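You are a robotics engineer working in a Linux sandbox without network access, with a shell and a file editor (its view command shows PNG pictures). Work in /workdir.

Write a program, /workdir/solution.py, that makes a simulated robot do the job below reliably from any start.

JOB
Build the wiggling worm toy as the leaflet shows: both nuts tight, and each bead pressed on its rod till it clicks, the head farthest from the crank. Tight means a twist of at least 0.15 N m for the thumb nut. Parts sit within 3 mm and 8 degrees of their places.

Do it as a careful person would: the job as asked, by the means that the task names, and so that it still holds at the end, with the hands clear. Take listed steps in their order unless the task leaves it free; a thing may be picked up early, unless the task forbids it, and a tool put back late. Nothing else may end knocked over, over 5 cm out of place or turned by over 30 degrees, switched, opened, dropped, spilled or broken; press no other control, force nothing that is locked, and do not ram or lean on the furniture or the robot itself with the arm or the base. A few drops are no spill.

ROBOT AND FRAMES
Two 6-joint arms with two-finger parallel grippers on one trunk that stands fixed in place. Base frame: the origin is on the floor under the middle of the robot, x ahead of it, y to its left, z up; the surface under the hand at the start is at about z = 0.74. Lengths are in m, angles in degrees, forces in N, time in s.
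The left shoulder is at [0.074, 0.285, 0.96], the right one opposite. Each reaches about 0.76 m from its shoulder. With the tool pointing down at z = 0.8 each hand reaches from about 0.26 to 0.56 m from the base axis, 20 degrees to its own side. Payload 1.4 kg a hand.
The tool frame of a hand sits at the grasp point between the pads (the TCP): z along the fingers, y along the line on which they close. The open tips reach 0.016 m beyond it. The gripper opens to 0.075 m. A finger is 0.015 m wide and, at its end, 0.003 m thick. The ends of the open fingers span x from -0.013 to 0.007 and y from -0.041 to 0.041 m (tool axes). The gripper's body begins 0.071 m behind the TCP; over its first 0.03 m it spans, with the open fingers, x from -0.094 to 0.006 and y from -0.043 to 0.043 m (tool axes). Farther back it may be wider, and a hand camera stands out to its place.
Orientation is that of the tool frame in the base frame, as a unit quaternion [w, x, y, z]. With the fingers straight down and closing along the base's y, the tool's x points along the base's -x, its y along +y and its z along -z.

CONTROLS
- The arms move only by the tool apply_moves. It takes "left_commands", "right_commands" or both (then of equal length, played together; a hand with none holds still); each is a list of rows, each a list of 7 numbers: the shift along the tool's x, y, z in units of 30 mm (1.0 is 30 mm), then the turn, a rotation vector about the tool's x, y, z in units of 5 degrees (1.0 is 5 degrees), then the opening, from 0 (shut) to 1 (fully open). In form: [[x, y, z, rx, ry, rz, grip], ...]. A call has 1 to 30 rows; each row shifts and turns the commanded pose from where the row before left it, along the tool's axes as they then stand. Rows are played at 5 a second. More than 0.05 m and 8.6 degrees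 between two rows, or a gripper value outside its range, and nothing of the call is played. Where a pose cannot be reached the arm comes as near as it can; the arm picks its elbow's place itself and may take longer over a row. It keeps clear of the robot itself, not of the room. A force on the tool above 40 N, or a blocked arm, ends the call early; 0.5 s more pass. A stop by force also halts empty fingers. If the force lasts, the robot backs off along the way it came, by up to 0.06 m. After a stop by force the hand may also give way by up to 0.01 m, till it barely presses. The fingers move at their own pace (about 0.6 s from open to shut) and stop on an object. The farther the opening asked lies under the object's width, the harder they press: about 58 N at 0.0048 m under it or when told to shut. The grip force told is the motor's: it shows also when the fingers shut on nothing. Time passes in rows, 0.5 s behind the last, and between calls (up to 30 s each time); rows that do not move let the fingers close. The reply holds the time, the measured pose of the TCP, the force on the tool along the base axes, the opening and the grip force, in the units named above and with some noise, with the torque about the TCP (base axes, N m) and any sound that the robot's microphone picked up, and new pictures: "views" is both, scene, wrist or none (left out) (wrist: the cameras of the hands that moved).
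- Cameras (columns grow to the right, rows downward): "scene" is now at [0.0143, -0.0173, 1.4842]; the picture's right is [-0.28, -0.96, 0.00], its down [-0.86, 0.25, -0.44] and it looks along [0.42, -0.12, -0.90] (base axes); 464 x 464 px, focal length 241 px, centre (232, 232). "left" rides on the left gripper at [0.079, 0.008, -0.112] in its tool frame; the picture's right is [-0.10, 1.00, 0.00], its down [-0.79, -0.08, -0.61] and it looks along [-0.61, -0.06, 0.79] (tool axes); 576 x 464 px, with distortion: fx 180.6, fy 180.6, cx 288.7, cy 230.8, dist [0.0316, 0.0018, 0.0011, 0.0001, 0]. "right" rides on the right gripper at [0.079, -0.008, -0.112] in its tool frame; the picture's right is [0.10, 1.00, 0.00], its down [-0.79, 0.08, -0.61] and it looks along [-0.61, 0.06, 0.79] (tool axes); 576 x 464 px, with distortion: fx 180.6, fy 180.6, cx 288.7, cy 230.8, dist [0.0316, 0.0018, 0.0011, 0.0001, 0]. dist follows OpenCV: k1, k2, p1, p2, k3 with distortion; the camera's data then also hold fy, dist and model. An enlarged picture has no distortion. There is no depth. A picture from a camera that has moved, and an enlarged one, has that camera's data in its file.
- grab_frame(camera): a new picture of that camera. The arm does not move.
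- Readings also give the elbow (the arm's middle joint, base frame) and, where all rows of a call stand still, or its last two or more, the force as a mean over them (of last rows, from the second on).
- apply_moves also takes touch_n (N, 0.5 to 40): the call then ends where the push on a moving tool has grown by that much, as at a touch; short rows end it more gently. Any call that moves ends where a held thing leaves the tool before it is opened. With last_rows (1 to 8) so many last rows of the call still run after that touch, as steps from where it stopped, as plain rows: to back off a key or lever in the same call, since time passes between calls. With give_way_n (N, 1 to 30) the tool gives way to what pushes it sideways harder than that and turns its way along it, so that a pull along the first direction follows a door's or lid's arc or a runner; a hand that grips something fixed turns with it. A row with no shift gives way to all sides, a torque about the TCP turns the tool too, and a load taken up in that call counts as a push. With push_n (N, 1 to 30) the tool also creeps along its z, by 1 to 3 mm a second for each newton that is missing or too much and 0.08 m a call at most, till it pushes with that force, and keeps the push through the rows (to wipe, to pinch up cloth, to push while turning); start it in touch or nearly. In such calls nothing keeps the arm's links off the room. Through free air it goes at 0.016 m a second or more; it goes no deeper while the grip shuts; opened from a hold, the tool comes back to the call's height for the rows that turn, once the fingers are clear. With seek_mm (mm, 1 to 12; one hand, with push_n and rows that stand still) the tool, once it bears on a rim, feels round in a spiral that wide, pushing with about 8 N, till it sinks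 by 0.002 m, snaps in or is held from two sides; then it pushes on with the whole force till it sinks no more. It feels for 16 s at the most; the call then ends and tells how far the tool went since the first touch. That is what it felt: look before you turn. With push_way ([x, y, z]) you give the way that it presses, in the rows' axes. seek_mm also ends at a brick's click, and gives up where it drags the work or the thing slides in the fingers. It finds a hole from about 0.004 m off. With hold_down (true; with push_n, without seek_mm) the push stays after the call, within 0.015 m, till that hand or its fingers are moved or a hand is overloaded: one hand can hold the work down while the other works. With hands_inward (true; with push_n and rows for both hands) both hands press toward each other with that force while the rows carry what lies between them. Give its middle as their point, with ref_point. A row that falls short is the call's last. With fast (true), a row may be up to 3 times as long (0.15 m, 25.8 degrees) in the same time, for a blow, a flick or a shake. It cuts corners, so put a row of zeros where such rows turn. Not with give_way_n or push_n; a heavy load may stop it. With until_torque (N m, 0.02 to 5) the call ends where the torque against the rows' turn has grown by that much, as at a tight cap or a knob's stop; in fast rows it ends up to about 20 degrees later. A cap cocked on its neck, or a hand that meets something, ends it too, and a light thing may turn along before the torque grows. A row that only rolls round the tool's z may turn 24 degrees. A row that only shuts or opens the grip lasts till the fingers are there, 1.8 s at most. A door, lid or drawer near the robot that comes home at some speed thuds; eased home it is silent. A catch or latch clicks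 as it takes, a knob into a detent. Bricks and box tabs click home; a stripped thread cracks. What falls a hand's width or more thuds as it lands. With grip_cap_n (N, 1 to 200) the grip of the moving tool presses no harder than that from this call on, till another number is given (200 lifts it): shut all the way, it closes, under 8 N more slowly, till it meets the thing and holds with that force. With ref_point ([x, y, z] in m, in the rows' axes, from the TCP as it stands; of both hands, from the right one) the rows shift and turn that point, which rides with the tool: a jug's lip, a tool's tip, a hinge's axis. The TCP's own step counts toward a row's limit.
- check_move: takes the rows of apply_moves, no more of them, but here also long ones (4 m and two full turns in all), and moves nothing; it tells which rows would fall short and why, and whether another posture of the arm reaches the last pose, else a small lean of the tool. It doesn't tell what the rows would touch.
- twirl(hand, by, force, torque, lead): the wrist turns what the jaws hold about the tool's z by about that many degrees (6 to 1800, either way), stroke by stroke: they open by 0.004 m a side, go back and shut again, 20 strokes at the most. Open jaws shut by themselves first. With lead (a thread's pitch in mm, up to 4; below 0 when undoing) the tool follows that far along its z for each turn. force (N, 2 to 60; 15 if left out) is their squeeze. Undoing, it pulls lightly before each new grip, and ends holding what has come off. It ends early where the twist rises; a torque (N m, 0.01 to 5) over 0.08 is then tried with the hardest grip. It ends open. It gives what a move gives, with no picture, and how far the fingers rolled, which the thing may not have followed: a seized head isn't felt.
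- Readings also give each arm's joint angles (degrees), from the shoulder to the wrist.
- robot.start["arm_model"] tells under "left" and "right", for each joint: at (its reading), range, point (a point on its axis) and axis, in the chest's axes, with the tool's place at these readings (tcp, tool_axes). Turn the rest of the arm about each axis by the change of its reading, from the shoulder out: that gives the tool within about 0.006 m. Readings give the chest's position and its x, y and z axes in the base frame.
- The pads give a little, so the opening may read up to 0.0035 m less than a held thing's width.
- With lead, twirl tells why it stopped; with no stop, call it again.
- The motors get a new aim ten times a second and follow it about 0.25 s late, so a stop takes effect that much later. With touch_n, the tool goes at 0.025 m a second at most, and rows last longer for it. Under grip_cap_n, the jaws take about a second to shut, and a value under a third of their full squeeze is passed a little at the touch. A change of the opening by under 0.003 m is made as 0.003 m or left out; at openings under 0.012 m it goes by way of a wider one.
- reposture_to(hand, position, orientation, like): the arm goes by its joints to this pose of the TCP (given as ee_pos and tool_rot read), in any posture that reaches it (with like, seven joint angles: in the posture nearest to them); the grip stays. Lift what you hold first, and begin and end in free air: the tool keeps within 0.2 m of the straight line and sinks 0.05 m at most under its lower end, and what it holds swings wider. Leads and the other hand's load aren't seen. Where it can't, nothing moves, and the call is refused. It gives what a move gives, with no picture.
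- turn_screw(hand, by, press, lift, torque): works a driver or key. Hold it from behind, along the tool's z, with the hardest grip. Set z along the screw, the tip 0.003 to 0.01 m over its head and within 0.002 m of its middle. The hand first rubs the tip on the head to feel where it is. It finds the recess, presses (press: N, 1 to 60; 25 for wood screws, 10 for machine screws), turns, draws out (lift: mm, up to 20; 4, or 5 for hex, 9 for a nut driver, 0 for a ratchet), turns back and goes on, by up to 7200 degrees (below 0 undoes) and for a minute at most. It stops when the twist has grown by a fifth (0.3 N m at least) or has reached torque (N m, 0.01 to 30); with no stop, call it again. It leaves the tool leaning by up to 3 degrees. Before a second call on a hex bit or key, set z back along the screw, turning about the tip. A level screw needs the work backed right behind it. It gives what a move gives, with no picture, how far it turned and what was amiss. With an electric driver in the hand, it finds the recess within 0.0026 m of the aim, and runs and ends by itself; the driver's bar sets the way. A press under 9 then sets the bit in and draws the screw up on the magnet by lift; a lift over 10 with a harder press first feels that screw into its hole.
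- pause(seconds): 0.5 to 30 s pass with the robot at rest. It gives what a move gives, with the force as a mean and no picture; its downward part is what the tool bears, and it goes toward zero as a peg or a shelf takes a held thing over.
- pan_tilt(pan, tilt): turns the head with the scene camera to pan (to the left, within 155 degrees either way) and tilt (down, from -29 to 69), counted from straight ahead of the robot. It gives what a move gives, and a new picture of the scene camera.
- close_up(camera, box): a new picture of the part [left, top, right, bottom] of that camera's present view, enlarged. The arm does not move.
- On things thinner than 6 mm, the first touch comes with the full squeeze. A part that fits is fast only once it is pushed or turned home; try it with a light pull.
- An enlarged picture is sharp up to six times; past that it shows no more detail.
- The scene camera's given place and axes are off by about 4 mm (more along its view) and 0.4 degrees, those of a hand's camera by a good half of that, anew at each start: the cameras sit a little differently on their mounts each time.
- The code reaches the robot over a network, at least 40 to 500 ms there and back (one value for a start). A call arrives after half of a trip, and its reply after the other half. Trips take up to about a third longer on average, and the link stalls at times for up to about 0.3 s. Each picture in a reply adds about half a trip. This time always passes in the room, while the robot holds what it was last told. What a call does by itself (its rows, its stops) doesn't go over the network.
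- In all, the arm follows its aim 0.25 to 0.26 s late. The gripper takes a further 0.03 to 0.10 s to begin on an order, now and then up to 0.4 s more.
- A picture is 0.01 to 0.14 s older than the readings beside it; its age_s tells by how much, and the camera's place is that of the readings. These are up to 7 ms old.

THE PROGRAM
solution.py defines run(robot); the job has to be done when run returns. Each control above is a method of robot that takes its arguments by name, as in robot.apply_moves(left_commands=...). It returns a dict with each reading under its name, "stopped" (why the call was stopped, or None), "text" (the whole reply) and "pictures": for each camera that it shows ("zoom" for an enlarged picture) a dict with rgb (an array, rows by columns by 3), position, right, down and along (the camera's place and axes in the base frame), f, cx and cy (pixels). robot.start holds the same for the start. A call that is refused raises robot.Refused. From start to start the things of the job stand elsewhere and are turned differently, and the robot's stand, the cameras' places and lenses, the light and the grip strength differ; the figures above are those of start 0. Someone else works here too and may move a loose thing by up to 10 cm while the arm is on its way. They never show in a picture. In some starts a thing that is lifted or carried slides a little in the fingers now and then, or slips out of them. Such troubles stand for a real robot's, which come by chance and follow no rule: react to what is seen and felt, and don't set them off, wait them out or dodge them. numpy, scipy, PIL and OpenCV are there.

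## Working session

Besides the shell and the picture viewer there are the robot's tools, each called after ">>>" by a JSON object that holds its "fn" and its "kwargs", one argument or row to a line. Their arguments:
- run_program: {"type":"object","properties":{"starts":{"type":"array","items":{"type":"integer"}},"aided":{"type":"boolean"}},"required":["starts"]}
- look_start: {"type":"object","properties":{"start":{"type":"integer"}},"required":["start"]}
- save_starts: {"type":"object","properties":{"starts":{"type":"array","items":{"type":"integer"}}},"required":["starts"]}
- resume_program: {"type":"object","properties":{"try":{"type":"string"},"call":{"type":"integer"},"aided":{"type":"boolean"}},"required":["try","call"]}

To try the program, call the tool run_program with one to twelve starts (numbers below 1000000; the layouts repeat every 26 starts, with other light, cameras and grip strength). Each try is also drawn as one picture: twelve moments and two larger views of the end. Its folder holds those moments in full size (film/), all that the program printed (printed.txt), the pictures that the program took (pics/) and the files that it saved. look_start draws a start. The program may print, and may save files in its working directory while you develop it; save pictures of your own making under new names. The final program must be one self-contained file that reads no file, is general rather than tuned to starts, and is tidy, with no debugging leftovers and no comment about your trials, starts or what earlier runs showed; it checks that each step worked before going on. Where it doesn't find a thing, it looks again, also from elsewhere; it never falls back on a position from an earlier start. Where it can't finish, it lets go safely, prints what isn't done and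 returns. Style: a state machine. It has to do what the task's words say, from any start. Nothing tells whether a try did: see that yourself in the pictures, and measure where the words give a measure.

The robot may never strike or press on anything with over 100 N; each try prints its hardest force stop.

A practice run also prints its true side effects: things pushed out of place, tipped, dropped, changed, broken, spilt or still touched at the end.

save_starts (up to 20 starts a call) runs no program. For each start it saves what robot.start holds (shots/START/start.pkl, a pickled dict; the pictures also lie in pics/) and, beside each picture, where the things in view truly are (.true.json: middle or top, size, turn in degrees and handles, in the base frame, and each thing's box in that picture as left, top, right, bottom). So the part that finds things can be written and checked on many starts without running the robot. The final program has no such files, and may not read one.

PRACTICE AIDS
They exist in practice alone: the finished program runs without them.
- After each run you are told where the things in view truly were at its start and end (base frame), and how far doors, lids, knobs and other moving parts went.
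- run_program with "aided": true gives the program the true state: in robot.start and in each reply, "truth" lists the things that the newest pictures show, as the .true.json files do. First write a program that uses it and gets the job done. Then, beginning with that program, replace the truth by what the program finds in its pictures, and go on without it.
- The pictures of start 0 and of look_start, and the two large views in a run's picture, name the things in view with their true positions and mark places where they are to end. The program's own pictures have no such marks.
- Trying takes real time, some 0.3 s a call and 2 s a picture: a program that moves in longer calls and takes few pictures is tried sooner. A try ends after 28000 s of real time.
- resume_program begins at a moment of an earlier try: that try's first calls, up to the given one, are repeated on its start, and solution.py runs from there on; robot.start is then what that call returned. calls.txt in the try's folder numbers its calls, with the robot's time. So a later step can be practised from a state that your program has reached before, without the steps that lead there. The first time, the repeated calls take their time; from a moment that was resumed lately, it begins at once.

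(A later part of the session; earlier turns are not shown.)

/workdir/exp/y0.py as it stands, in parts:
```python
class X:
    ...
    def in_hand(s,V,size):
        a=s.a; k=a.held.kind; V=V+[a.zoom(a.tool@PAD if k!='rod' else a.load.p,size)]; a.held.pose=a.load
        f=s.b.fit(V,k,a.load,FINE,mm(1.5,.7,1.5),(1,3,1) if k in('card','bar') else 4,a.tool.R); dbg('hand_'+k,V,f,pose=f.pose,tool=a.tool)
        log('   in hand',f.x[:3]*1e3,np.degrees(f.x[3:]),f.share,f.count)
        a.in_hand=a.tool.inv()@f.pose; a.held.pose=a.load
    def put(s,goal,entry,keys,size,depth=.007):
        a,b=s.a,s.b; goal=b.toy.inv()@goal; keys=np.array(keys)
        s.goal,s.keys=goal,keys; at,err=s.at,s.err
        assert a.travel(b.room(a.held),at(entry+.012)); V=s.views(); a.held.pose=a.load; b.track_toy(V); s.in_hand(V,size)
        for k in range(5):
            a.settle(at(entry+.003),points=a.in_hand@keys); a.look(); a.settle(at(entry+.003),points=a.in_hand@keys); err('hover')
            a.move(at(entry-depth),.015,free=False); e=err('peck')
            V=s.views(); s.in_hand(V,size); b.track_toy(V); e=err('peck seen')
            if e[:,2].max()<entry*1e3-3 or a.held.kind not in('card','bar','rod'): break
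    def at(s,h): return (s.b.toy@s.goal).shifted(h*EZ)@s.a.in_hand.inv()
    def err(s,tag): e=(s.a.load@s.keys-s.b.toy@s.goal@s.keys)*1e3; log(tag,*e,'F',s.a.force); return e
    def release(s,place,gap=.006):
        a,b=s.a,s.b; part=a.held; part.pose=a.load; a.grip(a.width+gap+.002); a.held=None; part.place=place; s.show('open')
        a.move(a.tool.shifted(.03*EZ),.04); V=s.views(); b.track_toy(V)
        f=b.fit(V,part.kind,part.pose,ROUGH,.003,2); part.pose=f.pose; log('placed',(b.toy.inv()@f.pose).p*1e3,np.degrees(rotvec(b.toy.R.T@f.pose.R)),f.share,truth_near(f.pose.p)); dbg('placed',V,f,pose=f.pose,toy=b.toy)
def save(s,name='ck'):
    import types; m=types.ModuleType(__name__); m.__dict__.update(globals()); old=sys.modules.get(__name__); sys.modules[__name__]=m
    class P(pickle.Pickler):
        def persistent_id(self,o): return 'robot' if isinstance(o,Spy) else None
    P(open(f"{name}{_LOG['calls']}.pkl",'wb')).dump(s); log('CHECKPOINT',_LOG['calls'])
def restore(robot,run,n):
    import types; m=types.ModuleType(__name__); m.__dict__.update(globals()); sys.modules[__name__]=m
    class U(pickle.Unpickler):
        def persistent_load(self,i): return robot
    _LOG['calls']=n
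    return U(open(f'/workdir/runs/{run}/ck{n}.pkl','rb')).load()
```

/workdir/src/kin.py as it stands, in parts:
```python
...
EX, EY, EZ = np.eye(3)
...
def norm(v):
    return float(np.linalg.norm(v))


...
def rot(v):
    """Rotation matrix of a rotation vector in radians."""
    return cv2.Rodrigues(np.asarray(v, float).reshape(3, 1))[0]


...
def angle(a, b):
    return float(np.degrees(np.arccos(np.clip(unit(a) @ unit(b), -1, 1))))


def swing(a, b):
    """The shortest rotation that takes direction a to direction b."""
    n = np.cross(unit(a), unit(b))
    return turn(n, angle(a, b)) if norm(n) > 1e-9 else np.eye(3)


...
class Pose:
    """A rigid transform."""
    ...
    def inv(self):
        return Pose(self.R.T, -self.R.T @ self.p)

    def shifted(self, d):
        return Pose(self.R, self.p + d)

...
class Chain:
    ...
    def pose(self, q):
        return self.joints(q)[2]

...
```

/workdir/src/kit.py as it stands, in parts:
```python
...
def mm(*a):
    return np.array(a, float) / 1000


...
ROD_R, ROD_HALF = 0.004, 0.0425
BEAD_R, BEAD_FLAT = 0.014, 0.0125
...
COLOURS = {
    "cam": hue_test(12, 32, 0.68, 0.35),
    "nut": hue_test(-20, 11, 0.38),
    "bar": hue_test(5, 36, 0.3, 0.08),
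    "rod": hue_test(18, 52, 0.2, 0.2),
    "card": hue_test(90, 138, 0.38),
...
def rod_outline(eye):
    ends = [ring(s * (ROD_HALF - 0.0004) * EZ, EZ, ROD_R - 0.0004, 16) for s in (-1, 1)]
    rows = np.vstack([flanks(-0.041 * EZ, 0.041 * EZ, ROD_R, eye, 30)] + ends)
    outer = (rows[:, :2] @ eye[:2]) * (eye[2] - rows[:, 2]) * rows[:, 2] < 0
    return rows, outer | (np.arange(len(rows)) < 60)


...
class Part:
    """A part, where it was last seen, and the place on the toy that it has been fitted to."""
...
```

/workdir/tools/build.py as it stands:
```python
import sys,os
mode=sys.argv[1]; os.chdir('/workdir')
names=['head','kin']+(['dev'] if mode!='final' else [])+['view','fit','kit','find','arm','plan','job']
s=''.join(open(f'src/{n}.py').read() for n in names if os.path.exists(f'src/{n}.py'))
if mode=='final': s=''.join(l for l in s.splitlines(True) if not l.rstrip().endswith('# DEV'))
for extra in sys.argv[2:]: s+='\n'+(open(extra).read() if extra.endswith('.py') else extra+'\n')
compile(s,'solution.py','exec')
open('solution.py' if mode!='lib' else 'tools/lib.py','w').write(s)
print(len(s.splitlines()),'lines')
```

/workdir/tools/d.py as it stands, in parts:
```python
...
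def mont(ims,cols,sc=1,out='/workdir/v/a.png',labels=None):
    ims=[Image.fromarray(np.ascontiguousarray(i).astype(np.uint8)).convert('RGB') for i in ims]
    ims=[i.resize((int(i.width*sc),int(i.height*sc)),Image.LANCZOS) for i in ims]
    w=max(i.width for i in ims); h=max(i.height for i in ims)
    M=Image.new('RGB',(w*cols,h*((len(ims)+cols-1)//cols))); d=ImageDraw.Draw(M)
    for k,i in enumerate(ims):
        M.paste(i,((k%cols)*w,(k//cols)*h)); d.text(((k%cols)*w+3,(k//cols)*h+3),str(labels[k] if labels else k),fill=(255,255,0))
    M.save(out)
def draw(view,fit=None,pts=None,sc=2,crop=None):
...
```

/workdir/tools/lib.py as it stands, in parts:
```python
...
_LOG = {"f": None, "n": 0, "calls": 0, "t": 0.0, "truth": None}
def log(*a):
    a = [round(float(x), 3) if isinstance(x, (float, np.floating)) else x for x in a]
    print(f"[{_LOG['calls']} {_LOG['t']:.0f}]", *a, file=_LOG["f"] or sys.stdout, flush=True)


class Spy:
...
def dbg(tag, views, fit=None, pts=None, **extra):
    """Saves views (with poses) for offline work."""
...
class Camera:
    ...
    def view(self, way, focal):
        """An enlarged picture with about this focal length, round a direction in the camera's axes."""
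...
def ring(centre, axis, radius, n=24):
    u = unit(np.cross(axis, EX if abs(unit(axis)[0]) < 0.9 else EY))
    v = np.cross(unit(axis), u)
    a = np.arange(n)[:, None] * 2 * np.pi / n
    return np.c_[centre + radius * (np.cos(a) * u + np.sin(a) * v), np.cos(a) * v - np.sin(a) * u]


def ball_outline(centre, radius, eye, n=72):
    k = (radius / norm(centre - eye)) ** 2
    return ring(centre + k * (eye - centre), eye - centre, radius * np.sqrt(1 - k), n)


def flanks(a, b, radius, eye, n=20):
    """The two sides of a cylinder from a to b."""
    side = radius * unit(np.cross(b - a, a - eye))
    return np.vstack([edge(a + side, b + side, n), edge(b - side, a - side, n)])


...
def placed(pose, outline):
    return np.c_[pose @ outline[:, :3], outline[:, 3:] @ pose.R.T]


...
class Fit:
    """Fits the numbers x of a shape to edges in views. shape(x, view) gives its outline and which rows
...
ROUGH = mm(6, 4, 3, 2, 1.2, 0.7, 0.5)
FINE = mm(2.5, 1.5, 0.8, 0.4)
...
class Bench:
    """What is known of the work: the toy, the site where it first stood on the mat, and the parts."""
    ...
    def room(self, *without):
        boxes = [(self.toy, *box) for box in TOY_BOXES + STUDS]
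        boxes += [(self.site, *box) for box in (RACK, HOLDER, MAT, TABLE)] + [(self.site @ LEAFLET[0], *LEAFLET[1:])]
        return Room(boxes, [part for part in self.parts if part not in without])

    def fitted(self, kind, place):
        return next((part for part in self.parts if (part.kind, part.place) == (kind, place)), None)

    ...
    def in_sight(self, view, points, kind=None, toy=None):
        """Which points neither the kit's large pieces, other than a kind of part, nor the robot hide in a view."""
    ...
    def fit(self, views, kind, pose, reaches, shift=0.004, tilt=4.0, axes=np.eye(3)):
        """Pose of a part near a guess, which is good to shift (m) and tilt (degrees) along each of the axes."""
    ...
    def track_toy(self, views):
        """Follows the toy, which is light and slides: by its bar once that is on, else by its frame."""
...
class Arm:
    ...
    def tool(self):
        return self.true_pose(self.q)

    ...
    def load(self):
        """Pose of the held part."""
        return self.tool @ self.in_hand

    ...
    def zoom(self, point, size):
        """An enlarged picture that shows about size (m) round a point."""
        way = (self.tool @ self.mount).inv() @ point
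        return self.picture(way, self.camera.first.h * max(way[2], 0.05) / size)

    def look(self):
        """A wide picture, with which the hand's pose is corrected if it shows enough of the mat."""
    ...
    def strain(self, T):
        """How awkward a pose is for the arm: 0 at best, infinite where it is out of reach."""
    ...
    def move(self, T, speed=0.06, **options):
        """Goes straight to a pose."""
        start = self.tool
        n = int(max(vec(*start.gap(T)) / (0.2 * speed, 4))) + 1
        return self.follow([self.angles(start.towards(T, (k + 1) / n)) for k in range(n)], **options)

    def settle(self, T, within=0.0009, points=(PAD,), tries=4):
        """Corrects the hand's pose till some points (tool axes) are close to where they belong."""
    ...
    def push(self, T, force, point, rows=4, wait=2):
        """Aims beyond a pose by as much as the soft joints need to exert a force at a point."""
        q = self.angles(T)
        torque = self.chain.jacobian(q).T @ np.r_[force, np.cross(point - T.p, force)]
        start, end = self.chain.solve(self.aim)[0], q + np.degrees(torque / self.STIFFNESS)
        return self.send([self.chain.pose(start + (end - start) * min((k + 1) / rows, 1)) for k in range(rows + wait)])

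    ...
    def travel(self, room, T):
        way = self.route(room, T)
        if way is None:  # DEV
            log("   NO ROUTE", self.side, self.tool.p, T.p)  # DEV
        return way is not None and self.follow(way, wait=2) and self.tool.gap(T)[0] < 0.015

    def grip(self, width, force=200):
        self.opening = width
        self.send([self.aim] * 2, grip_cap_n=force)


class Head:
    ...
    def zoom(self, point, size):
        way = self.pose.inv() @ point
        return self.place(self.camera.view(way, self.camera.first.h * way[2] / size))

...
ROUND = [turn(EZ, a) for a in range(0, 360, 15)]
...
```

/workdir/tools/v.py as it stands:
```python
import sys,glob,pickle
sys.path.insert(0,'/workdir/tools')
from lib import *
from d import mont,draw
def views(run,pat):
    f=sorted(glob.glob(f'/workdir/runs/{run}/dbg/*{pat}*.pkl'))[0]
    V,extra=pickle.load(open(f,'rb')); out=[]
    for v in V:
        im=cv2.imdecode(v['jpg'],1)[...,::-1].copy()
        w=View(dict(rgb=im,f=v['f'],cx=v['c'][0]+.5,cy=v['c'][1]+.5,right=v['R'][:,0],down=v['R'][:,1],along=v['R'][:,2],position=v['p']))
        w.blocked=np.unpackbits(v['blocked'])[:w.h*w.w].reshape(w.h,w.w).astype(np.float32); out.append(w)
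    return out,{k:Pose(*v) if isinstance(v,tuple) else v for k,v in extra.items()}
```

View /workdir/v/a.png

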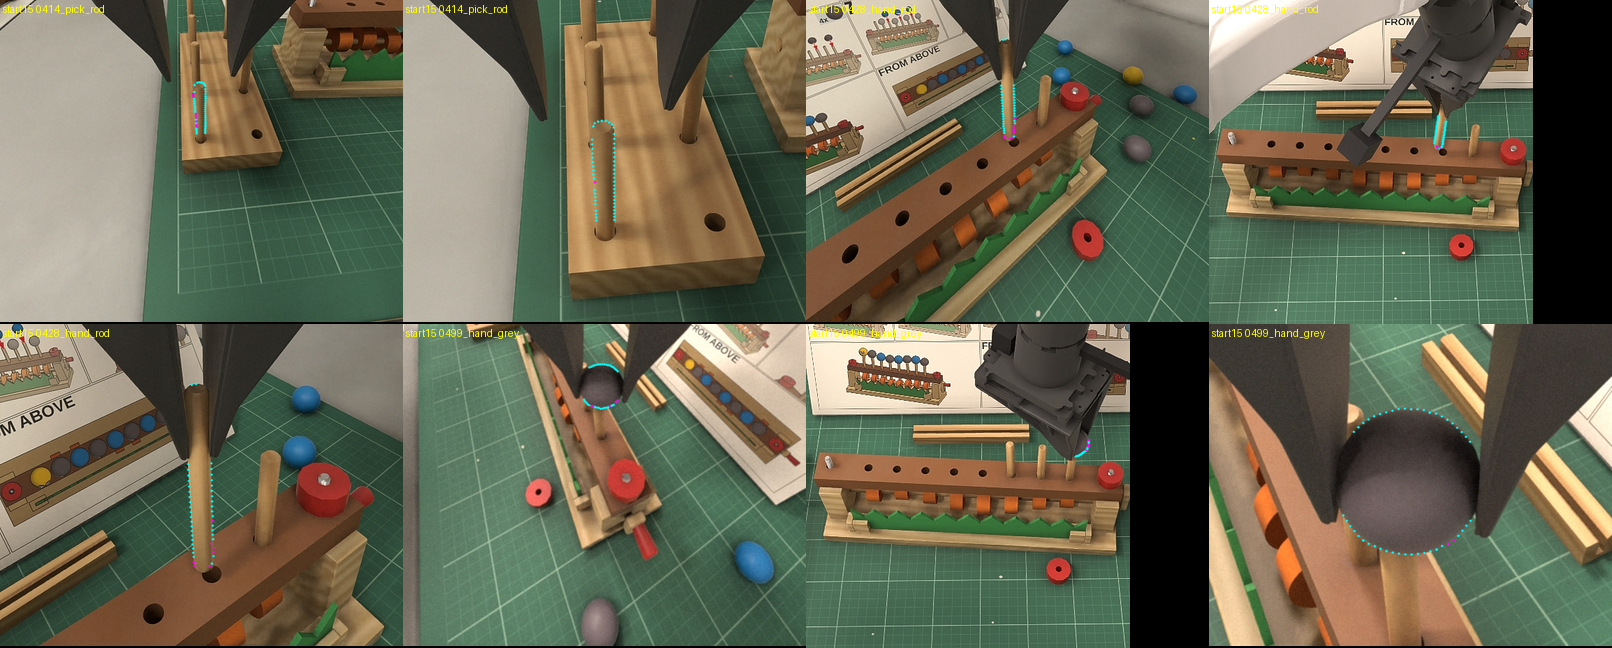

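```bash
cd /workdir && cat > tools/t.py <<'EOF'
from v import *
for pat in ('0397_hand','0405_hand','0428_hand','0440_hand','0463_hand','0470_hand'):
    V,e=views('020_start15',pat); P=e['pose']; b=Bench(views('020_start15','0396_toy')[1]['toy']); b.parts=[Part('bar',b.toy@Pose(None,mm(0,0,83)))]
    def shape(x,view):
        now=Pose(rot(x[3:6])@P.R,P.p+x[:3]); eye=now.inv()@view.pose.p; r=ROD_R+x[6]; h=ROD_HALF+x[7]
        ends = [ring(s * h * EZ, EZ, r-.0004, 16) for s in (-1, 1)]
        rows = np.vstack([flanks(-0.041 * EZ, 0.041 * EZ, r, eye, 30)] + ends)
        return placed(now,rows),rod_outline(eye)[1]
    f=Fit(V,shape,np.zeros(8),[.003]*3+[.05,.05,1e-6]+[.003]*2,np.r_[FINE,FINE[1:]],COLOURS['rod'],lambda x,v,p:b.in_sight(v,p,'rod'))
    print(pat,f.x[:3]*1e3,np.degrees(f.x[3:5]),f.x[6:]*1e3,round(f.share,2),f.count)
for pat in ('0492_hand','0499_hand'):
    V,e=views('020_start15',pat); P=e['pose']
    def shape(x,view): rows=ball_outline(P.p+x[:3],BEAD_R+x[3],view.pose.p); return rows,np.ones(len(rows),bool)
    f=Fit(V,shape,np.zeros(4),[.003]*4,np.r_[FINE,FINE[1:]],None,lambda x,v,p:b.in_sight(v,p,'rod')); print(pat,f.x*1e3,f.share,f.error*1e3)
EOF
python3 tools/t.py
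cat > exp/y5.py <<'EOF'
def run(robot):
    s=restore(Spy(robot),'020_start15',499); a,b=s.a,s.b; rod=b.fitted('rod',7)
    def see(tag):
        V=s.views(); s.in_hand(V,.06); b.track_toy(V); s.err(tag); log('   keys',[k for k in a.reply if not k.startswith(('left','right'))] if 'click' in a.reply['text'] else '')
        f=b.fit(V,'bar',b.fitted('bar',0).pose,FINE,.003,3); log('   bar',(b.toy.inv()@f.pose).p*1e3,np.degrees(f.x[3:]))
    for F in (2,4,7,10,14,18,22,26,30):
        T=s.at(0); T=T.shifted((a.tool.p-T.p)*EZ)
        a.push(T,-F*EZ,a.load.p,rows=2,wait=4); s.err(f'push {F}'); see(f'seen {F}')
    T=s.at(0); T=T.shifted((a.tool.p-T.p)*EZ); a.push(T,-1*EZ,a.load.p,rows=6,wait=3); see('eased')
    s.release(7); save(s)
EOF
python3 tools/build.py dev exp/y0.py exp/y5.py
```

```text
0397_hand [ 0.05 -0.07 -0.82] [0.34 0.48] [ 0.09 -1.87] 0.91 133
0405_hand [ 0.05 -0.08 -0.  ] [0.11 0.06] [0.08 0.  ] 0.96 103
0428_hand [ 0.05 -0.04 -0.52] [0.75 1.36] [ 0.09 -0.54] 0.97 139
0440_hand [ 0.18 -0.13 -0.37] [0.25 0.32] [ 0.08 -0.36] 0.99 114
0463_hand [ 0.11 -0.05  0.11] [0.04 0.23] [ 0.08 -0.57] 0.83 124
0470_hand [ 0.22 -0.14 -1.13] [0.3  0.58] [ 0.07 -1.12] 0.91 111
0492_hand [-0.14 -0.27  0.4  -0.08] 0.8596491228070176 [0.12 0.2  0.29 0.05]
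0499_hand [-0.36 -0.68  1.04 -0.16] 0.9026548672566371 [0.12 0.2  0.3  0.05]
1352 lines
```

>>> {"fn": "resume_program", "kwargs": {
  "try": "020_start15",
  "call": 499
}}

```text
start 15: the program ran to its end; ended at 632 s after 44 calls; force stops 0; side effects: none; picture: runs/021_start15/film.png
truly, at the start (base frame, m): guide bar middle [0.265, 0.037, 0.758], turned -90.0 degrees; grass card middle [0.51, 0.037, 0.773], turned -90.0 degrees; push rod middle [0.32, 0.304, 0.791], turned -90.0 degrees; push rod middle [0.37, 0.304, 0.791], turned -90.0 degrees; push rod middle [0.42, 0.304, 0.791], turned -90.0 degrees; push rod middle [0.47, 0.304, 0.791], turned -90.0 degrees; push rod middle [0.32, 0.256, 0.791], turned -90.0 degrees; push rod middle [0.37, 0.256, 0.791], turned -90.0 degrees; push rod middle [0.42, 0.256, 0.791], turned -90.0 degrees; push rod middle [0.47, 0.256, 0.791], turned -90.0 degrees; thumb nut middle [0.321, -0.122, 0.755], turned -49.0 degrees; thumb nut middle [0.331, -0.06, 0.755], turned -43.0 degrees; head bead middle [0.407, -0.286, 0.762], turned 0.0 degrees; body bead middle [0.216, -0.072, 0.762], turned 99.0 degrees; body bead middle [0.527, -0.269, 0.762], turned -2.0 degrees; body bead middle [0.37, -0.237, 0.762], turned 35.0 degrees
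truly, at the end (base frame, m): guide bar middle [0.406, 0.035, 0.832], turned -94.0 degrees; grass card middle [0.375, 0.036, 0.784], turned -94.0 degrees; push rod middle [0.401, -0.041, 0.855], turned -139.0 degrees; push rod middle [0.37, 0.304, 0.791], turned -90.0 degrees; push rod middle [0.42, 0.304, 0.791], turned -90.0 degrees; push rod middle [0.47, 0.304, 0.791], turned -90.0 degrees; push rod middle [0.398, -0.07, 0.849], turned -170.0 degrees; push rod middle [0.402, -0.01, 0.857], turned -131.0 degrees; push rod middle [0.42, 0.256, 0.791], turned -90.0 degrees; push rod middle [0.47, 0.256, 0.791], turned -90.0 degrees; thumb nut middle [0.397, -0.111, 0.847], turned -86.0 degrees; thumb nut middle [0.331, -0.06, 0.755], turned -43.0 degrees; head bead middle [0.407, -0.286, 0.762], turned 0.0 degrees; body bead middle [0.396, -0.07, 0.899], turned 94.0 degrees; body bead middle [0.527, -0.269, 0.762], turned -2.0 degrees; body bead middle [0.37, -0.237, 0.762], turned 35.0 degrees
```

```bash
cd /workdir; ls runs | tail -1; tools/lg $(ls -t runs | head -1) " look |keys $| at tool|lifted|open tool" 260
```

```text
021_start15
[500 605] push 2 [-0.53 -0.33 11.19] F [-3.08 -2.2 0.51]
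[503 605] in hand [0.18 -0.01 -0.36] [] 0.847 94
[503 605] toy bar [-0.06 -0.03] 0.005 0.764 327
[503 605] seen 2 [-0.44 -0.4 11.7] F [-3.08 -2.2 0.51]
[503 605] bar [0.03 -0.01 83.11] [-0.06 -0.66 0.01]
[504 607] push 4 [-0.56 -0.42 11.24] F [-0.62 -0.2 3.14]
[507 607] in hand [-0.42 0.05 0.64] [] 0.83 93
[507 607] toy bar [0.08 0.06] 0.0 0.762 326
[507 607] seen 4 [-0.66 0.1 10.78] F [-0.62 -0.2 3.14]
[507 607] bar [0.08 0. 83.01] [-0.03 -0.71 0.01]
[508 610] push 7 [-1.4 -0.26 9.8] F [0.47 0.48 6.32]
[511 610] in hand [-0.17 0.04 0.29] [] 0.884 99
[511 610] toy bar [-0. -0.06] 0.014 0.742 316
[511 610] seen 7 [-1.58 0.28 10.23] F [0.47 0.48 6.32]
[511 610] bar [-0.01 -0.03 83.17] [-0.01 -0.62 0.03]
[512 612] push 10 [-2.79 -0.82 9.04] F [-1.49 -0.57 8.25]
[515 612] in hand [-0.11 -0.04 0.2] [] 0.874 97
[515 612] toy bar [0.02 -0.03] -0.004 0.715 301
[515 612] seen 10 [-3.32 -0.13 9.65] F [-1.49 -0.57 8.25]
[515 612] bar [0.05 0. 83.1] [-0.08 -0.82 -0.]
[516 615] push 14 [-4.2 -0.41 8.2] F [1.33 1.21 12.86]
[519 615] in hand [0.06 -0.06 -0.1] [] 0.795 89
[519 615] toy bar [0.04 0.04] 0.008 0.708 298
[519 615] seen 14 [-4.69 -0.1 9.1] F [1.33 1.21 12.86]
[519 615] bar [0.03 -0.02 83.13] [-0.11 -0.76 -0.02]
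[520 618] push 18 [-4.42 -0.52 6.96] F [-1.64 -0.95 15.69]
[523 618] in hand [0.11 -0.04 -0.76] [] 0.82 91
[523 618] toy bar [0.03 -0.02] 0.015 0.696 291
[523 618] seen 18 [-4.82 -0.18 8.44] F [-1.64 -0.95 15.69]
[523 618] bar [0.13 0.02 82.91] [-0.08 -0.74 -0.03]
[524 620] push 22 [-4.18 0.99 -3.49] F [-2.19 -0.94 15.54]
[527 620] in hand [0.57 0.6 -0.03] [] 0.274 31
[527 620] toy bar [-0.32 0.01] -0.063 0.685 281
[527 620] seen 22 [-4.69 0.85 -3.16] F [-2.19 -0.94 15.54]
[527 620] bar [0.04 -0. 83.1] [-0.23 -0.65 -0.08]
[528 623] push 26 [-8.73 -0.04 -17.54] F [0.39 0.88 20.52]
[531 623] in hand [-1.67 -0.08 -0.8] [] 0.167 16
[531 623] toy bar [0.05 -0.01] 0.002 0.7 273
[531 623] seen 26 [-8.39 1.89 -16.34] F [0.39 0.88 20.52]
[531 623] bar [-0.06 -0.03 83.27] [-0.14 -0.72 -0.04]
[532 625] push 30 [-9.08 0.48 -35.8] F [-1.03 1.33 21.54]
[535 625] in hand [-0.44 0.1 -0.43] [] 0.062 5
[535 625] toy bar [0.04 -0.02] -0.015 0.728 271
[535 625] seen 30 [-9.07 1.13 -35.09] F [-1.03 1.33 21.54]
[535 625] bar [0.05 -0.02 83.07] [-0.18 -0.65 -0.06]
[539 628] in hand [1.14 -0.61 1.13] [] 0.071 6
[539 628] toy bar [-0.08 0.06] 0.019 0.733 272
[539 628] eased [-5.01 0.09 -35.92] F [2.55 2.26 3.06]
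[539 628] bar [-0.01 -0.05 83.22] [-0.16 -0.74 -0.04]
[543 632] toy bar [-0.07 -0.09] 0.001 0.73 292
[543 632] placed [-3.48 -106.76 109.22] [-0.18 1.19 15.13] 0.092 None
[543 632] CHECKPOINT 543
```

```bash
cd /workdir && python3 tools/show.py 021_start15 0507_hand 0523_hand 0527_hand 0535_hand c=6 s=.56 m=0; python3 - <<'EOF'
from PIL import Image
a=Image.open('/workdir/v/a.png'); import glob
fs=sorted(glob.glob('/workdir/runs/021_start15/film/*')); print(fs, Image.open(fs[-1]).size)
EOF
```

```text
12
['/workdir/runs/021_start15/film/00_469s.png', '/workdir/runs/021_start15/film/01_494s.png', '/workdir/runs/021_start15/film/02_494s.png', '/workdir/runs/021_start15/film/03_521s.png', '/workdir/runs/021_start15/film/04_521s.png', '/workdir/runs/021_start15/film/05_549s.png', '/workdir/runs/021_start15/film/06_549s.png', '/workdir/runs/021_start15/film/07_581s.png', '/workdir/runs/021_start15/film/08_581s.png', '/workdir/runs/021_start15/film/09_612s.png', '/workdir/runs/021_start15/film/10_612s.png', '/workdir/runs/021_start15/film/11_632s.png'] (640, 400)
```

View /workdir/v/a.png

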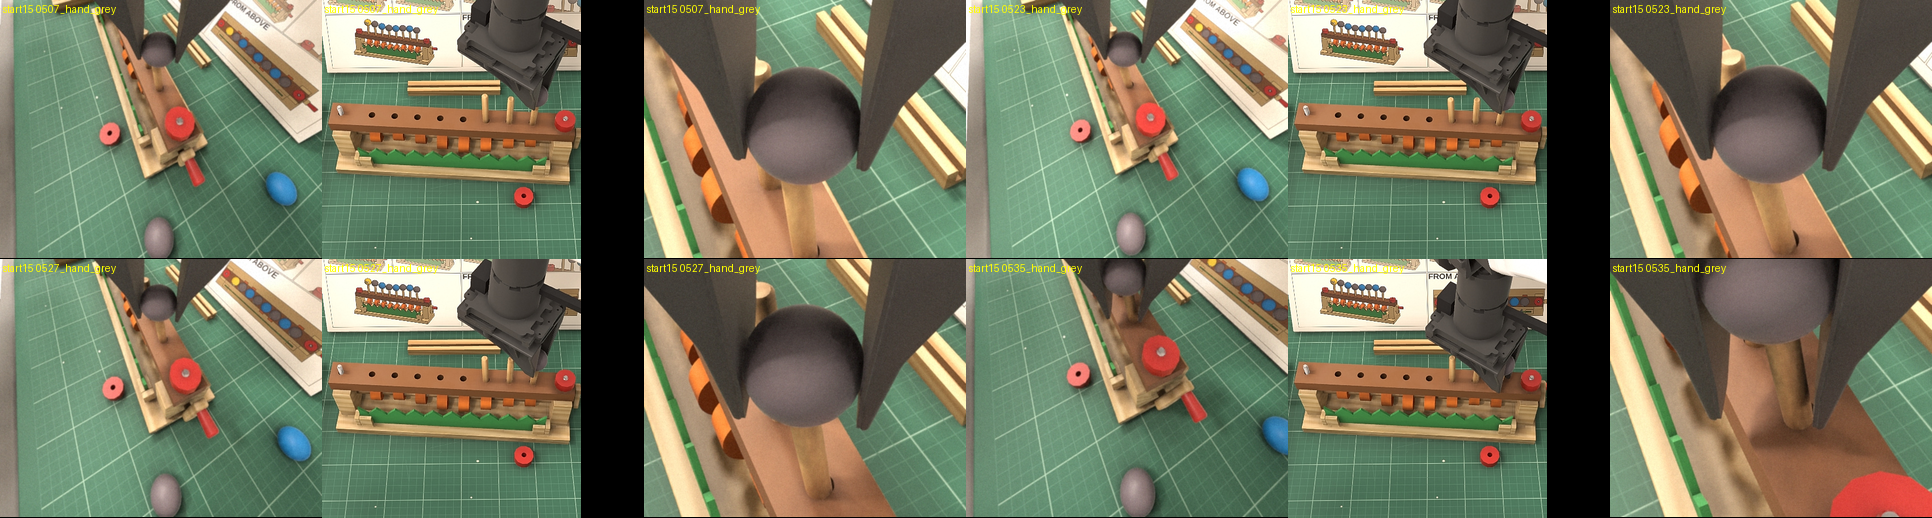

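```bash
cd /workdir && python3 - <<'EOF'
from PIL import Image
a=Image.open('/workdir/runs/021_start15/film.png'); print(a.size)
w,h=a.size
a.crop((0,int(h*.55),w,h)).save('v/a.png')
EOF
cat runs/021_start15/printed.txt | tail; ls start0 start0/pics shots | head -50
```

```text
(1280, 1000)
shots:
0
1
10
11
12
13
14
15
16
17
18
19
2
20
21
22
23
24
25
3
4
5
6
7
8
9

start0:
pics

start0/pics:
000_left.json
000_left.png
000_right.json
000_right.png
000_scene.json
000_scene.png
```

View /workdir/v/a.png

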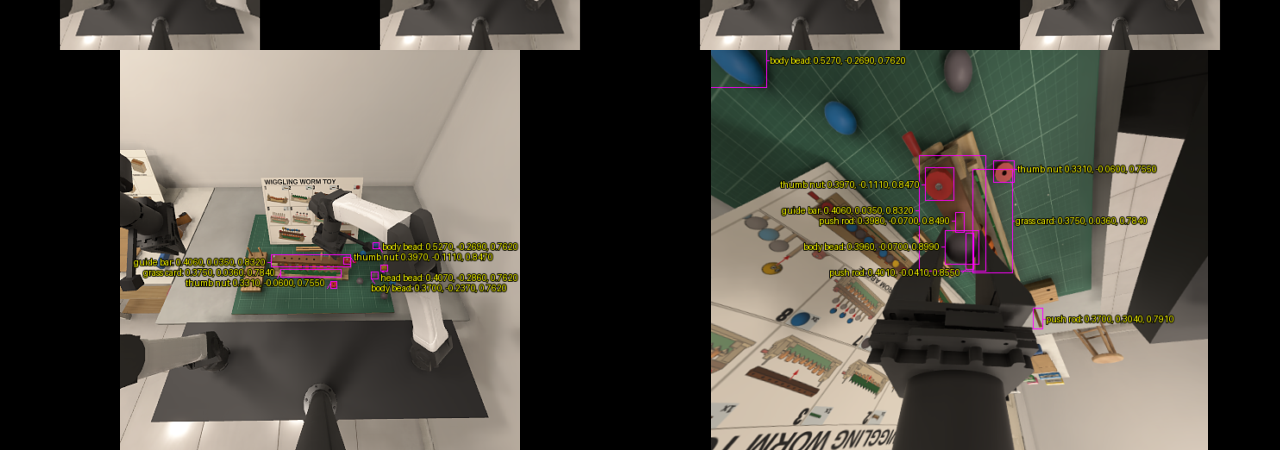

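```bash
cd /workdir
cat > exp/y5.py <<'EOF'
def run(robot):
    s=restore(Spy(robot),'020_start15',499); a,b=s.a,s.b; rod=b.fitted('rod',7); bead=a.held
    def see(tag):
        if a.held: bead.pose=a.load
        V=s.views()+[a.zoom(bead.pose.p-.015*EZ,.09)]; b.track_toy(V[:2])
        f=b.fit(V,'grey',bead.pose,ROUGH[1:],.003); bead.pose=f.pose; dbg('bead',V,f,pose=f.pose)
        s.robot.grab_frame(camera='scene')
        log(tag,'bead',(b.toy.inv()@f.pose).p*1e3,f.share,'corner',(b.toy.inv()@a.tool@mm(6.5,0,16))*1e3,'F',a.force,'w',a.width*1e3,a.reply[a.side+'_gripper_force'])
        log('      ',[(t['name'],t['centre'],t.get('tilt')) for t in _LOG['truth'] if norm((np.array(t['centre'])-rod.pose.p)[:2])<.016],[k for k in a.reply if not k.startswith(('left','right','chest','t','head','pictures','stopped'))])
    for F in (3,6):
        T=s.at(0); T=T.shifted((a.tool.p-T.p)*EZ)
        a.push(T,-F*EZ,a.load.p,rows=2,wait=4); see(f'held {F}')
    log(a.reply['text'])
    a.push(a.tool,-.5*EZ,a.load.p); T=a.tool; a.grip(.036); a.held=None; see('open')
    a.move(T.shifted(.022*EZ),.04); a.grip(.021); see('above'); save(s)
    C=mm(6.5,0,16); T=Pose(T.R,bead.pose.p+.0095*EZ-T.R@C); a.settle(T.shifted(.002*EZ),points=[C])
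    for F in (2,5,9,13,17,21,25,29,33):
        T=T.shifted((a.tool.p-T.p)*EZ)
        a.push(T,-F*EZ,T@C,rows=2,wait=4); see(f'press {F}')
        if (a.tool@C)[2]<bead.pose.p[2]+.003: break
    T=T.shifted((a.tool.p-T.p)*EZ); a.push(T,1*EZ,T@C,rows=6,wait=3); see('eased')
    a.move(a.tool.shifted(.02*EZ),.04); see('off'); save(s)
EOF
python3 tools/build.py dev exp/y0.py exp/y5.py
```

```text
1364 lines
```

>>> {"fn": "resume_program", "kwargs": {
  "try": "020_start15",
  "call": 499,
  "aided": true
}}

```text
start 15: the program ran to its end; ended at 631 s after 46 calls; force stops 0; side effects: none; picture: runs/022_start15/film.png
truly, at the start (base frame, m): guide bar middle [0.265, 0.037, 0.758], turned -90.0 degrees; grass card middle [0.51, 0.037, 0.773], turned -90.0 degrees; push rod middle [0.32, 0.304, 0.791], turned -90.0 degrees; push rod middle [0.37, 0.304, 0.791], turned -90.0 degrees; push rod middle [0.42, 0.304, 0.791], turned -90.0 degrees; push rod middle [0.47, 0.304, 0.791], turned -90.0 degrees; push rod middle [0.32, 0.256, 0.791], turned -90.0 degrees; push rod middle [0.37, 0.256, 0.791], turned -90.0 degrees; push rod middle [0.42, 0.256, 0.791], turned -90.0 degrees; push rod middle [0.47, 0.256, 0.791], turned -90.0 degrees; thumb nut middle [0.321, -0.122, 0.755], turned -49.0 degrees; thumb nut middle [0.331, -0.06, 0.755], turned -43.0 degrees; head bead middle [0.407, -0.286, 0.762], turned 0.0 degrees; body bead middle [0.216, -0.072, 0.762], turned 99.0 degrees; body bead middle [0.527, -0.269, 0.762], turned -2.0 degrees; body bead middle [0.37, -0.237, 0.762], turned 35.0 degrees
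truly, at the end (base frame, m): guide bar middle [0.406, 0.035, 0.832], turned -94.0 degrees; grass card middle [0.375, 0.036, 0.784], turned -94.0 degrees; push rod middle [0.401, -0.04, 0.857], turned -124.0 degrees; push rod middle [0.37, 0.304, 0.791], turned -90.0 degrees; push rod middle [0.42, 0.304, 0.791], turned -90.0 degrees; push rod middle [0.47, 0.304, 0.791], turned -90.0 degrees; push rod middle [0.398, -0.07, 0.854], turned -139.0 degrees; push rod middle [0.404, -0.009, 0.854], turned -125.0 degrees; push rod middle [0.42, 0.256, 0.791], turned -90.0 degrees; push rod middle [0.47, 0.256, 0.791], turned -90.0 degrees; thumb nut middle [0.397, -0.111, 0.847], turned -86.0 degrees; thumb nut middle [0.331, -0.06, 0.755], turned -43.0 degrees; body bead middle [0.531, -0.05, 0.763], turned 62.0 degrees; body bead middle [0.527, -0.269, 0.762], turned -2.0 degrees; body bead middle [0.37, -0.237, 0.762], turned 35.0 degrees; body bead middle [0.342, -0.313, 0.753], turned 73.0 degrees
```

```bash
cd /workdir; ls runs | tail -1; tools/lg $(ls -t runs | head -1) " look |toy bar|^left|^right|^chest" 260
```

```text
022_start15
[504 605] held 3 bead [-0.15 -104.78 158.36] 0.87 corner [-3.78 -111.48 152.73] F [-3.17 -2.2 1.22] w 27.0 50.8
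[504 605] [('push rod', [0.398, -0.07, 0.854], 3), ('body bead', [0.399, -0.07, 0.909], 0)] []
[509 608] held 6 bead [-1.17 -104.72 158.05] 0.833 corner [-4.76 -111.36 152.32] F [1.32 1.32 5.79] w 27.0 50.8
[509 608] [('push rod', [0.398, -0.07, 0.854], 4), ('body bead', [0.398, -0.07, 0.909], 0)] []
[509 608] t: 607.5
head pan, tilt: [0.0, 56.9]
[515 611] open bead [-4.73 -103.71 158.41] 0.041 corner [-5.06 -111.41 152.6] F [-2.45 -1.64 -0.95] w 35.9 0.0
[515 611] [('push rod', [0.398, -0.07, 0.854], 3)] []
[521 615] above bead [-9.08 -100.88 160.54] 0.087 corner [-3.41 -110.68 176.77] F [-0.19 0.23 -0.28] w 20.8 0.0
[521 615] [('push rod', [0.398, -0.07, 0.854], 3)] []
[521 615] CHECKPOINT 521
[530 622] press 2 bead [-7.39 -101.9 159.97] 0.057 corner [-9.94 -101.61 167.] F [1.97 1.28 0.87] w 20.8 0.0
[530 622] [('push rod', [0.398, -0.07, 0.854], 3)] []
[535 624] press 5 bead [-9.24 -100.21 161.23] 0.082 corner [-11.21 -101.81 156.15] F [-1.29 -0.86 0.44] w 20.8 0.2
[535 624] [('push rod', [0.398, -0.07, 0.854], 3)] []
[540 628] eased bead [-8.77 -100.47 162.67] 0.073 corner [-10.35 -101.55 154.69] F [-0.85 -0.77 -1.] w 20.8 0.1
[540 628] [('push rod', [0.398, -0.07, 0.854], 3)] []
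[545 630] off bead [-7.52 -97.95 162.96] 0.108 corner [-10.58 -101.73 174.8] F [-1.6 -1.1 -1.1] w 20.8 0.0
[545 630] [('push rod', [0.398, -0.07, 0.854], 3)] []
[545 630] CHECKPOINT 545
```

```bash
cd /workdir
cat > exp/y5.py <<'EOF'
def run(robot):
    s=restore(Spy(robot),'020_start15',488); a,b=s.a,s.b; rod=b.fitted('rod',7); bead=a.held
    def see(tag):
        V=s.views(); s.in_hand(V,.09); b.track_toy(V[:2]); s.err(tag)
        s.robot.grab_frame(camera='scene')
        log('      ',[(t['name'],t['centre'],t.get('tilt')) for t in _LOG['truth'] if norm((np.array(t['centre'])-rod.pose.p)[:2])<.016],[k for k in a.reply if not k.startswith(('left','right','chest','t','head','pictures','stopped'))])
    V0=s.h.zoom(rod.pose.p,.2)
    s.goal=Pose(b.toy.R.T@a.load.R,b.toy.inv()@rod.pose@(ROD_HALF*EZ)); s.goal.R=swing(s.goal.R[:,2],EZ)@s.goal.R; s.keys=np.array([mm(0,0,-12.5)])
    s.goal=min((s.goal@Pose(R) for R in ROUND),key=lambda g:a.strain(b.toy@g.shifted(.035*EZ)@a.in_hand.inv()))
    assert a.travel(b.room(bead),s.at(.035))
    V=[V0,a.look(),a.zoom(rod.pose@(.03*EZ),.09)]; f=b.fit(V,'rod',rod.pose,ROUGH[2:],.002,(3,3,0)); dbg('rod',V,f,pose=f.pose); rod.pose=f.pose
    P=b.toy.inv()@f.pose; log('rod',P.p*1e3,P@(ROD_HALF*EZ)*1e3,angle(P.R[:,2],EZ),f.share,f.error*1e3)
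    s.goal.p=P@(ROD_HALF*EZ); s.in_hand(V[1:2],.06)
    pts=a.in_hand@s.keys
    a.settle(s.at(.0155),points=pts); a.look(); a.settle(s.at(.0155),points=pts); s.err('hover')
    a.move(s.at(.008),.015,free=False); s.err('peck'); see('peck seen'); save(s)
    for F in (2,4,6,9,12,15):
        T=s.at(0); T=T.shifted((a.tool.p-T.p)*EZ)
        a.push(T,-F*EZ,a.load.p,rows=2,wait=4); see(f'held {F}')
    log(a.reply['text'].replace('\n',' | '))
    T=s.at(0); T=T.shifted((a.tool.p-T.p)*EZ); a.push(T,0*EZ,a.load.p); see('eased'); save(s)
EOF
python3 tools/build.py dev exp/y0.py exp/y5.py
```

```text
1363 lines
```

>>> {"fn": "resume_program", "kwargs": {
  "try": "020_start15",
  "call": 488,
  "aided": true
}}

```text
start 15: the program ran to its end; ended at 622 s after 48 calls; force stops 0; side effects: wig bead1 is still touched; picture: runs/023_start15/film.png
truly, at the start (base frame, m): guide bar middle [0.265, 0.037, 0.758], turned -90.0 degrees; grass card middle [0.51, 0.037, 0.773], turned -90.0 degrees; push rod middle [0.32, 0.304, 0.791], turned -90.0 degrees; push rod middle [0.37, 0.304, 0.791], turned -90.0 degrees; push rod middle [0.42, 0.304, 0.791], turned -90.0 degrees; push rod middle [0.47, 0.304, 0.791], turned -90.0 degrees; push rod middle [0.32, 0.256, 0.791], turned -90.0 degrees; push rod middle [0.37, 0.256, 0.791], turned -90.0 degrees; push rod middle [0.42, 0.256, 0.791], turned -90.0 degrees; push rod middle [0.47, 0.256, 0.791], turned -90.0 degrees; thumb nut middle [0.321, -0.122, 0.755], turned -49.0 degrees; thumb nut middle [0.331, -0.06, 0.755], turned -43.0 degrees; head bead middle [0.407, -0.286, 0.762], turned 0.0 degrees; body bead middle [0.216, -0.072, 0.762], turned 99.0 degrees; body bead middle [0.527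, -0.269, 0.762], turned -2.0 degrees; body bead middle [0.37, -0.237, 0.762], turned 35.0 degrees
truly, at the end (base frame, m): guide bar middle [0.406, 0.035, 0.832], turned -94.0 degrees; grass card middle [0.375, 0.036, 0.784], turned -94.0 degrees; push rod middle [0.401, -0.04, 0.857], turned -124.0 degrees; push rod middle [0.37, 0.304, 0.791], turned -90.0 degrees; push rod middle [0.42, 0.304, 0.791], turned -90.0 degrees; push rod middle [0.47, 0.304, 0.791], turned -90.0 degrees; push rod middle [0.399, -0.07, 0.854], turned -138.0 degrees; push rod middle [0.404, -0.009, 0.854], turned -125.0 degrees; push rod middle [0.42, 0.256, 0.791], turned -90.0 degrees; push rod middle [0.47, 0.256, 0.791], turned -90.0 degrees; thumb nut middle [0.397, -0.111, 0.847], turned -86.0 degrees; thumb nut middle [0.331, -0.06, 0.755], turned -43.0 degrees; head bead middle [0.407, -0.286, 0.762], turned 0.0 degrees; body bead middle [0.398, -0.07, 0.893], turned 99.0 degrees; body bead middle [0.527, -0.269, 0.762], turned -2.0 degrees; body bead middle [0.37, -0.237, 0.762], turned 35.0 degrees
```

```bash
cd /workdir; ls runs | tail -1; tools/lg $(ls -t runs | head -1) " look |toy bar|^left|^right|^chest" 260;  python3 tools/show.py $(ls -t runs | head -1) _rod c=3 s=.9
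```

```text
023_start15
[492 598] rod [-0.87 -104.96 104.44] [-1.77 -104.81 146.93] 1.236 0.881 [0.14 0.15 0.32 5.59 5.65]
[493 598] in hand [-0.67 0.23 0.99] [] 0.914 85
[496 601] hover [-0.44 -0.18 16.33] F [-1.5 -0.1 -1.2]
[497 602] peck [0.97 0.34 8.61] F [0.4 1. 0.2]
[500 602] in hand [-0.44 0.21 0.77] [] 0.764 84
[500 602] peck seen [0.97 0.9 8.2] F [0.4 1. 0.2]
[501 602] [('push rod', [0.399, -0.069, 0.854], 1), ('body bead', [0.398, -0.069, 0.906], 1)] []
[501 602] CHECKPOINT 501
[505 605] in hand [0.06 0.03 -0.07] [] 0.736 81
[505 605] held 2 [0.12 0.72 7.22] F [0.41 0.68 0.57]
[506 605] [('push rod', [0.399, -0.069, 0.854], 2), ('body bead', [0.398, -0.069, 0.905], 0)] []
[510 608] in hand [-0.05 -0.08 -0.] [] 0.782 86
[510 608] held 4 [-0.68 0.16 1.47] F [0.23 0.37 0.49]
[511 608] [('push rod', [0.398, -0.069, 0.854], 2), ('body bead', [0.397, -0.069, 0.899], 1)] []
[515 610] in hand [-0.03 -0. 0.03] [] 0.773 85
[515 610] held 6 [0.28 0.61 -3.11] F [1.19 0.78 3.94]
[516 610] [('push rod', [0.399, -0.069, 0.854], 1), ('body bead', [0.398, -0.069, 0.894], 0)] []
[520 613] in hand [0.14 0.03 -0.16] [] 0.745 82
[520 613] held 9 [0.23 0.41 -3.42] F [2.14 1.88 9.61]
[521 613] [('push rod', [0.399, -0.069, 0.854], 1), ('body bead', [0.398, -0.069, 0.894], 1)] []
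[525 616] in hand [-0.06 0.02 0.03] [] 0.755 83
[525 616] held 12 [0.04 0.29 -3.49] F [0.52 0.64 9.74]
[526 616] [('push rod', [0.399, -0.069, 0.854], 1), ('body bead', [0.398, -0.069, 0.894], 1)] []
[527 618] TEXT heard: snap
[530 618] in hand [-0. -0.08 -0.01] [] 0.755 83
[530 618] held 15 [-0.25 -0.22 -4.63] F [0.57 1. 14.52]
[531 618] [('push rod', [0.398, -0.07, 0.853], 2), ('body bead', [0.397, -0.07, 0.893], 1)] ['heard']
[531 618] t: 618.4 | left_ee_pos: [0.2862, 0.3575, 1.0989] | left_tool_rot: [0.187, -0.092, 0.978, 0.006] | left_wrist_force: [0.6, -0.7, -0.6] | left_mean force: [0.27, -0.36, -0.39] | left_moment: [0.0, 0.0, 0.0] | left_gripper_width: 0.0151 | left_gripper_f
[535 621] in hand [-0.04 0.08 0.1] [] 0.791 87
[535 621] eased [0.43 -0.17 -4.13] F [0.45 0.29 0.65]
[536 621] [('push rod', [0.399, -0.07, 0.854], 1), ('body bead', [0.398, -0.07, 0.893], 1)] []
[536 621] CHECKPOINT 536
3
```

View /workdir/v/a.png

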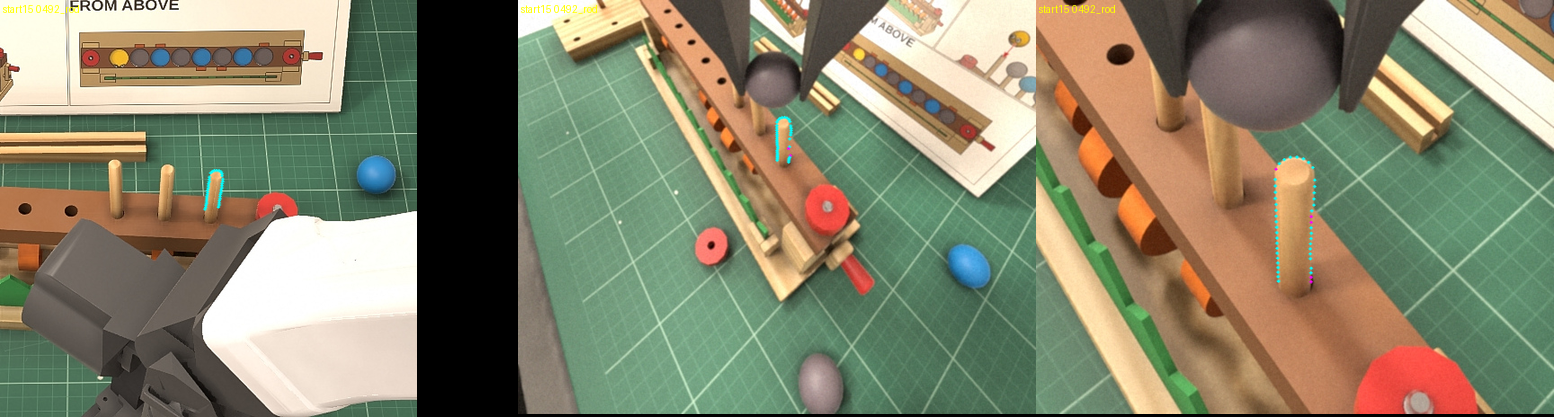

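```bash
cd /workdir
cat > tools/t.py <<'EOF'
from v import *
from d import load
V,e=views('023_start15','0492_rod'); P=e['pose']
ims=[draw(V[2],sc=6,crop=(P@(.04*EZ),200))]
pts=np.vstack([ring(.0425*EZ,EZ,.003,16)[:,:3],ring(.0405*EZ,EZ,.004,16)[:,:3]])
ims.append(draw(V[2],pts=P@pts,sc=6,crop=(P@(.04*EZ),200)))
V,e=views('020_start15','0428_hand'); P=e['pose']; ims.append(draw(V[2],sc=6,crop=(P@(-.04*EZ),200)))
ims.append(draw(V[1],sc=12,crop=(P@(-.04*EZ),200)))
for s in (0,4,6,8,9,17,18,7):
    D=load(f'007_start{s}')
    if s==0: print([(d.get('tag'),list(d)) for d in D][:16])
mont(ims,4,1)
EOF
python3 tools/t.py | cut -c1-900; cat tools/t12.py | head -30
```

```text
[('finger', ['position', 'right', 'down', 'along', 'f', 'cx', 'cy', 'age_s', 'rgb', 'cam', 'box', 'tag', 'q', 'T', 'w', 'pose']), ('finger', ['position', 'right', 'down', 'along', 'f', 'cx', 'cy', 'age_s', 'rgb', 'cam', 'box', 'tag', 'q', 'T', 'w', 'pose']), ('', ['position', 'right', 'down', 'along', 'f', 'cx', 'cy', 'age_s', 'rgb', 'cam', 'box', 'tag', 'toy', 'pose']), ('over', ['position', 'right', 'down', 'along', 'f', 'cx', 'cy', 'age_s', 'rgb', 'cam', 'box', 'tag', 'pose']), ('tile', ['position', 'right', 'down', 'along', 'f', 'cx', 'cy', 'age_s', 'rgb', 'cam', 'box', 'tag', 'pose']), ('tile', ['position', 'right', 'down', 'along', 'f', 'cx', 'cy', 'age_s', 'rgb', 'cam', 'box', 'tag', 'pose']), ('tile', ['position', 'right', 'down', 'along', 'f', 'cx', 'cy', 'age_s', 'rgb', 'cam', 'box', 'tag', 'pose']), ('tile', ['position', 'right', 'down', 'along', 'f', 'cx', 'cy', 'age_s', 'rgb
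from d import *
exec(open('../src/kin.py').read())
np.set_printoptions(precision=1)
D=load('008_start3'); ch=Chain('right')
for d,p in zip(D[1:44],D):
    C,T,C0,T0=ch.pose(d['qc']),ch.pose(d['q']),ch.pose(p['qc']),ch.pose(p['q'])
    print(d['tag'],(C.p-C0.p)*1e3,(T.p-T0.p)*1e3,(C.p-T.p)*1e3,d['qr']-p['qr'],round(d['t']-p['t'],1))
for run in ('008_start0','008_start3'):
    D=load(run)
    for side in ('right','left'):
        ch=Chain(side); S=[d for d in D if d['side']==side]
        for A in (S[:82],S[82:]):
            X=[];Y=[]
            for d,p in zip(A[1:],A):
                if d['tag'] in (.15,-.15): continue
                J=ch.jacobian(d['q'])[:3]*np.pi/180*1e3; s=np.clip((d['qc']-p['q'])/0.4,-1,1)
                X.append(np.c_[J*s,np.eye(3)]); Y.append((ch.pose(d['qc']).p-ch.pose(d['q']).p)*1e3)
            X=np.vstack(X);Y=np.concatenate(Y); k=np.linalg.lstsq(X,Y,rcond=None)[0]
            with np.printoptions(precision=2): print(run,side,k,Y.reshape(-1,3).std(0),(Y-X@k).reshape(-1,3).std(0))
```

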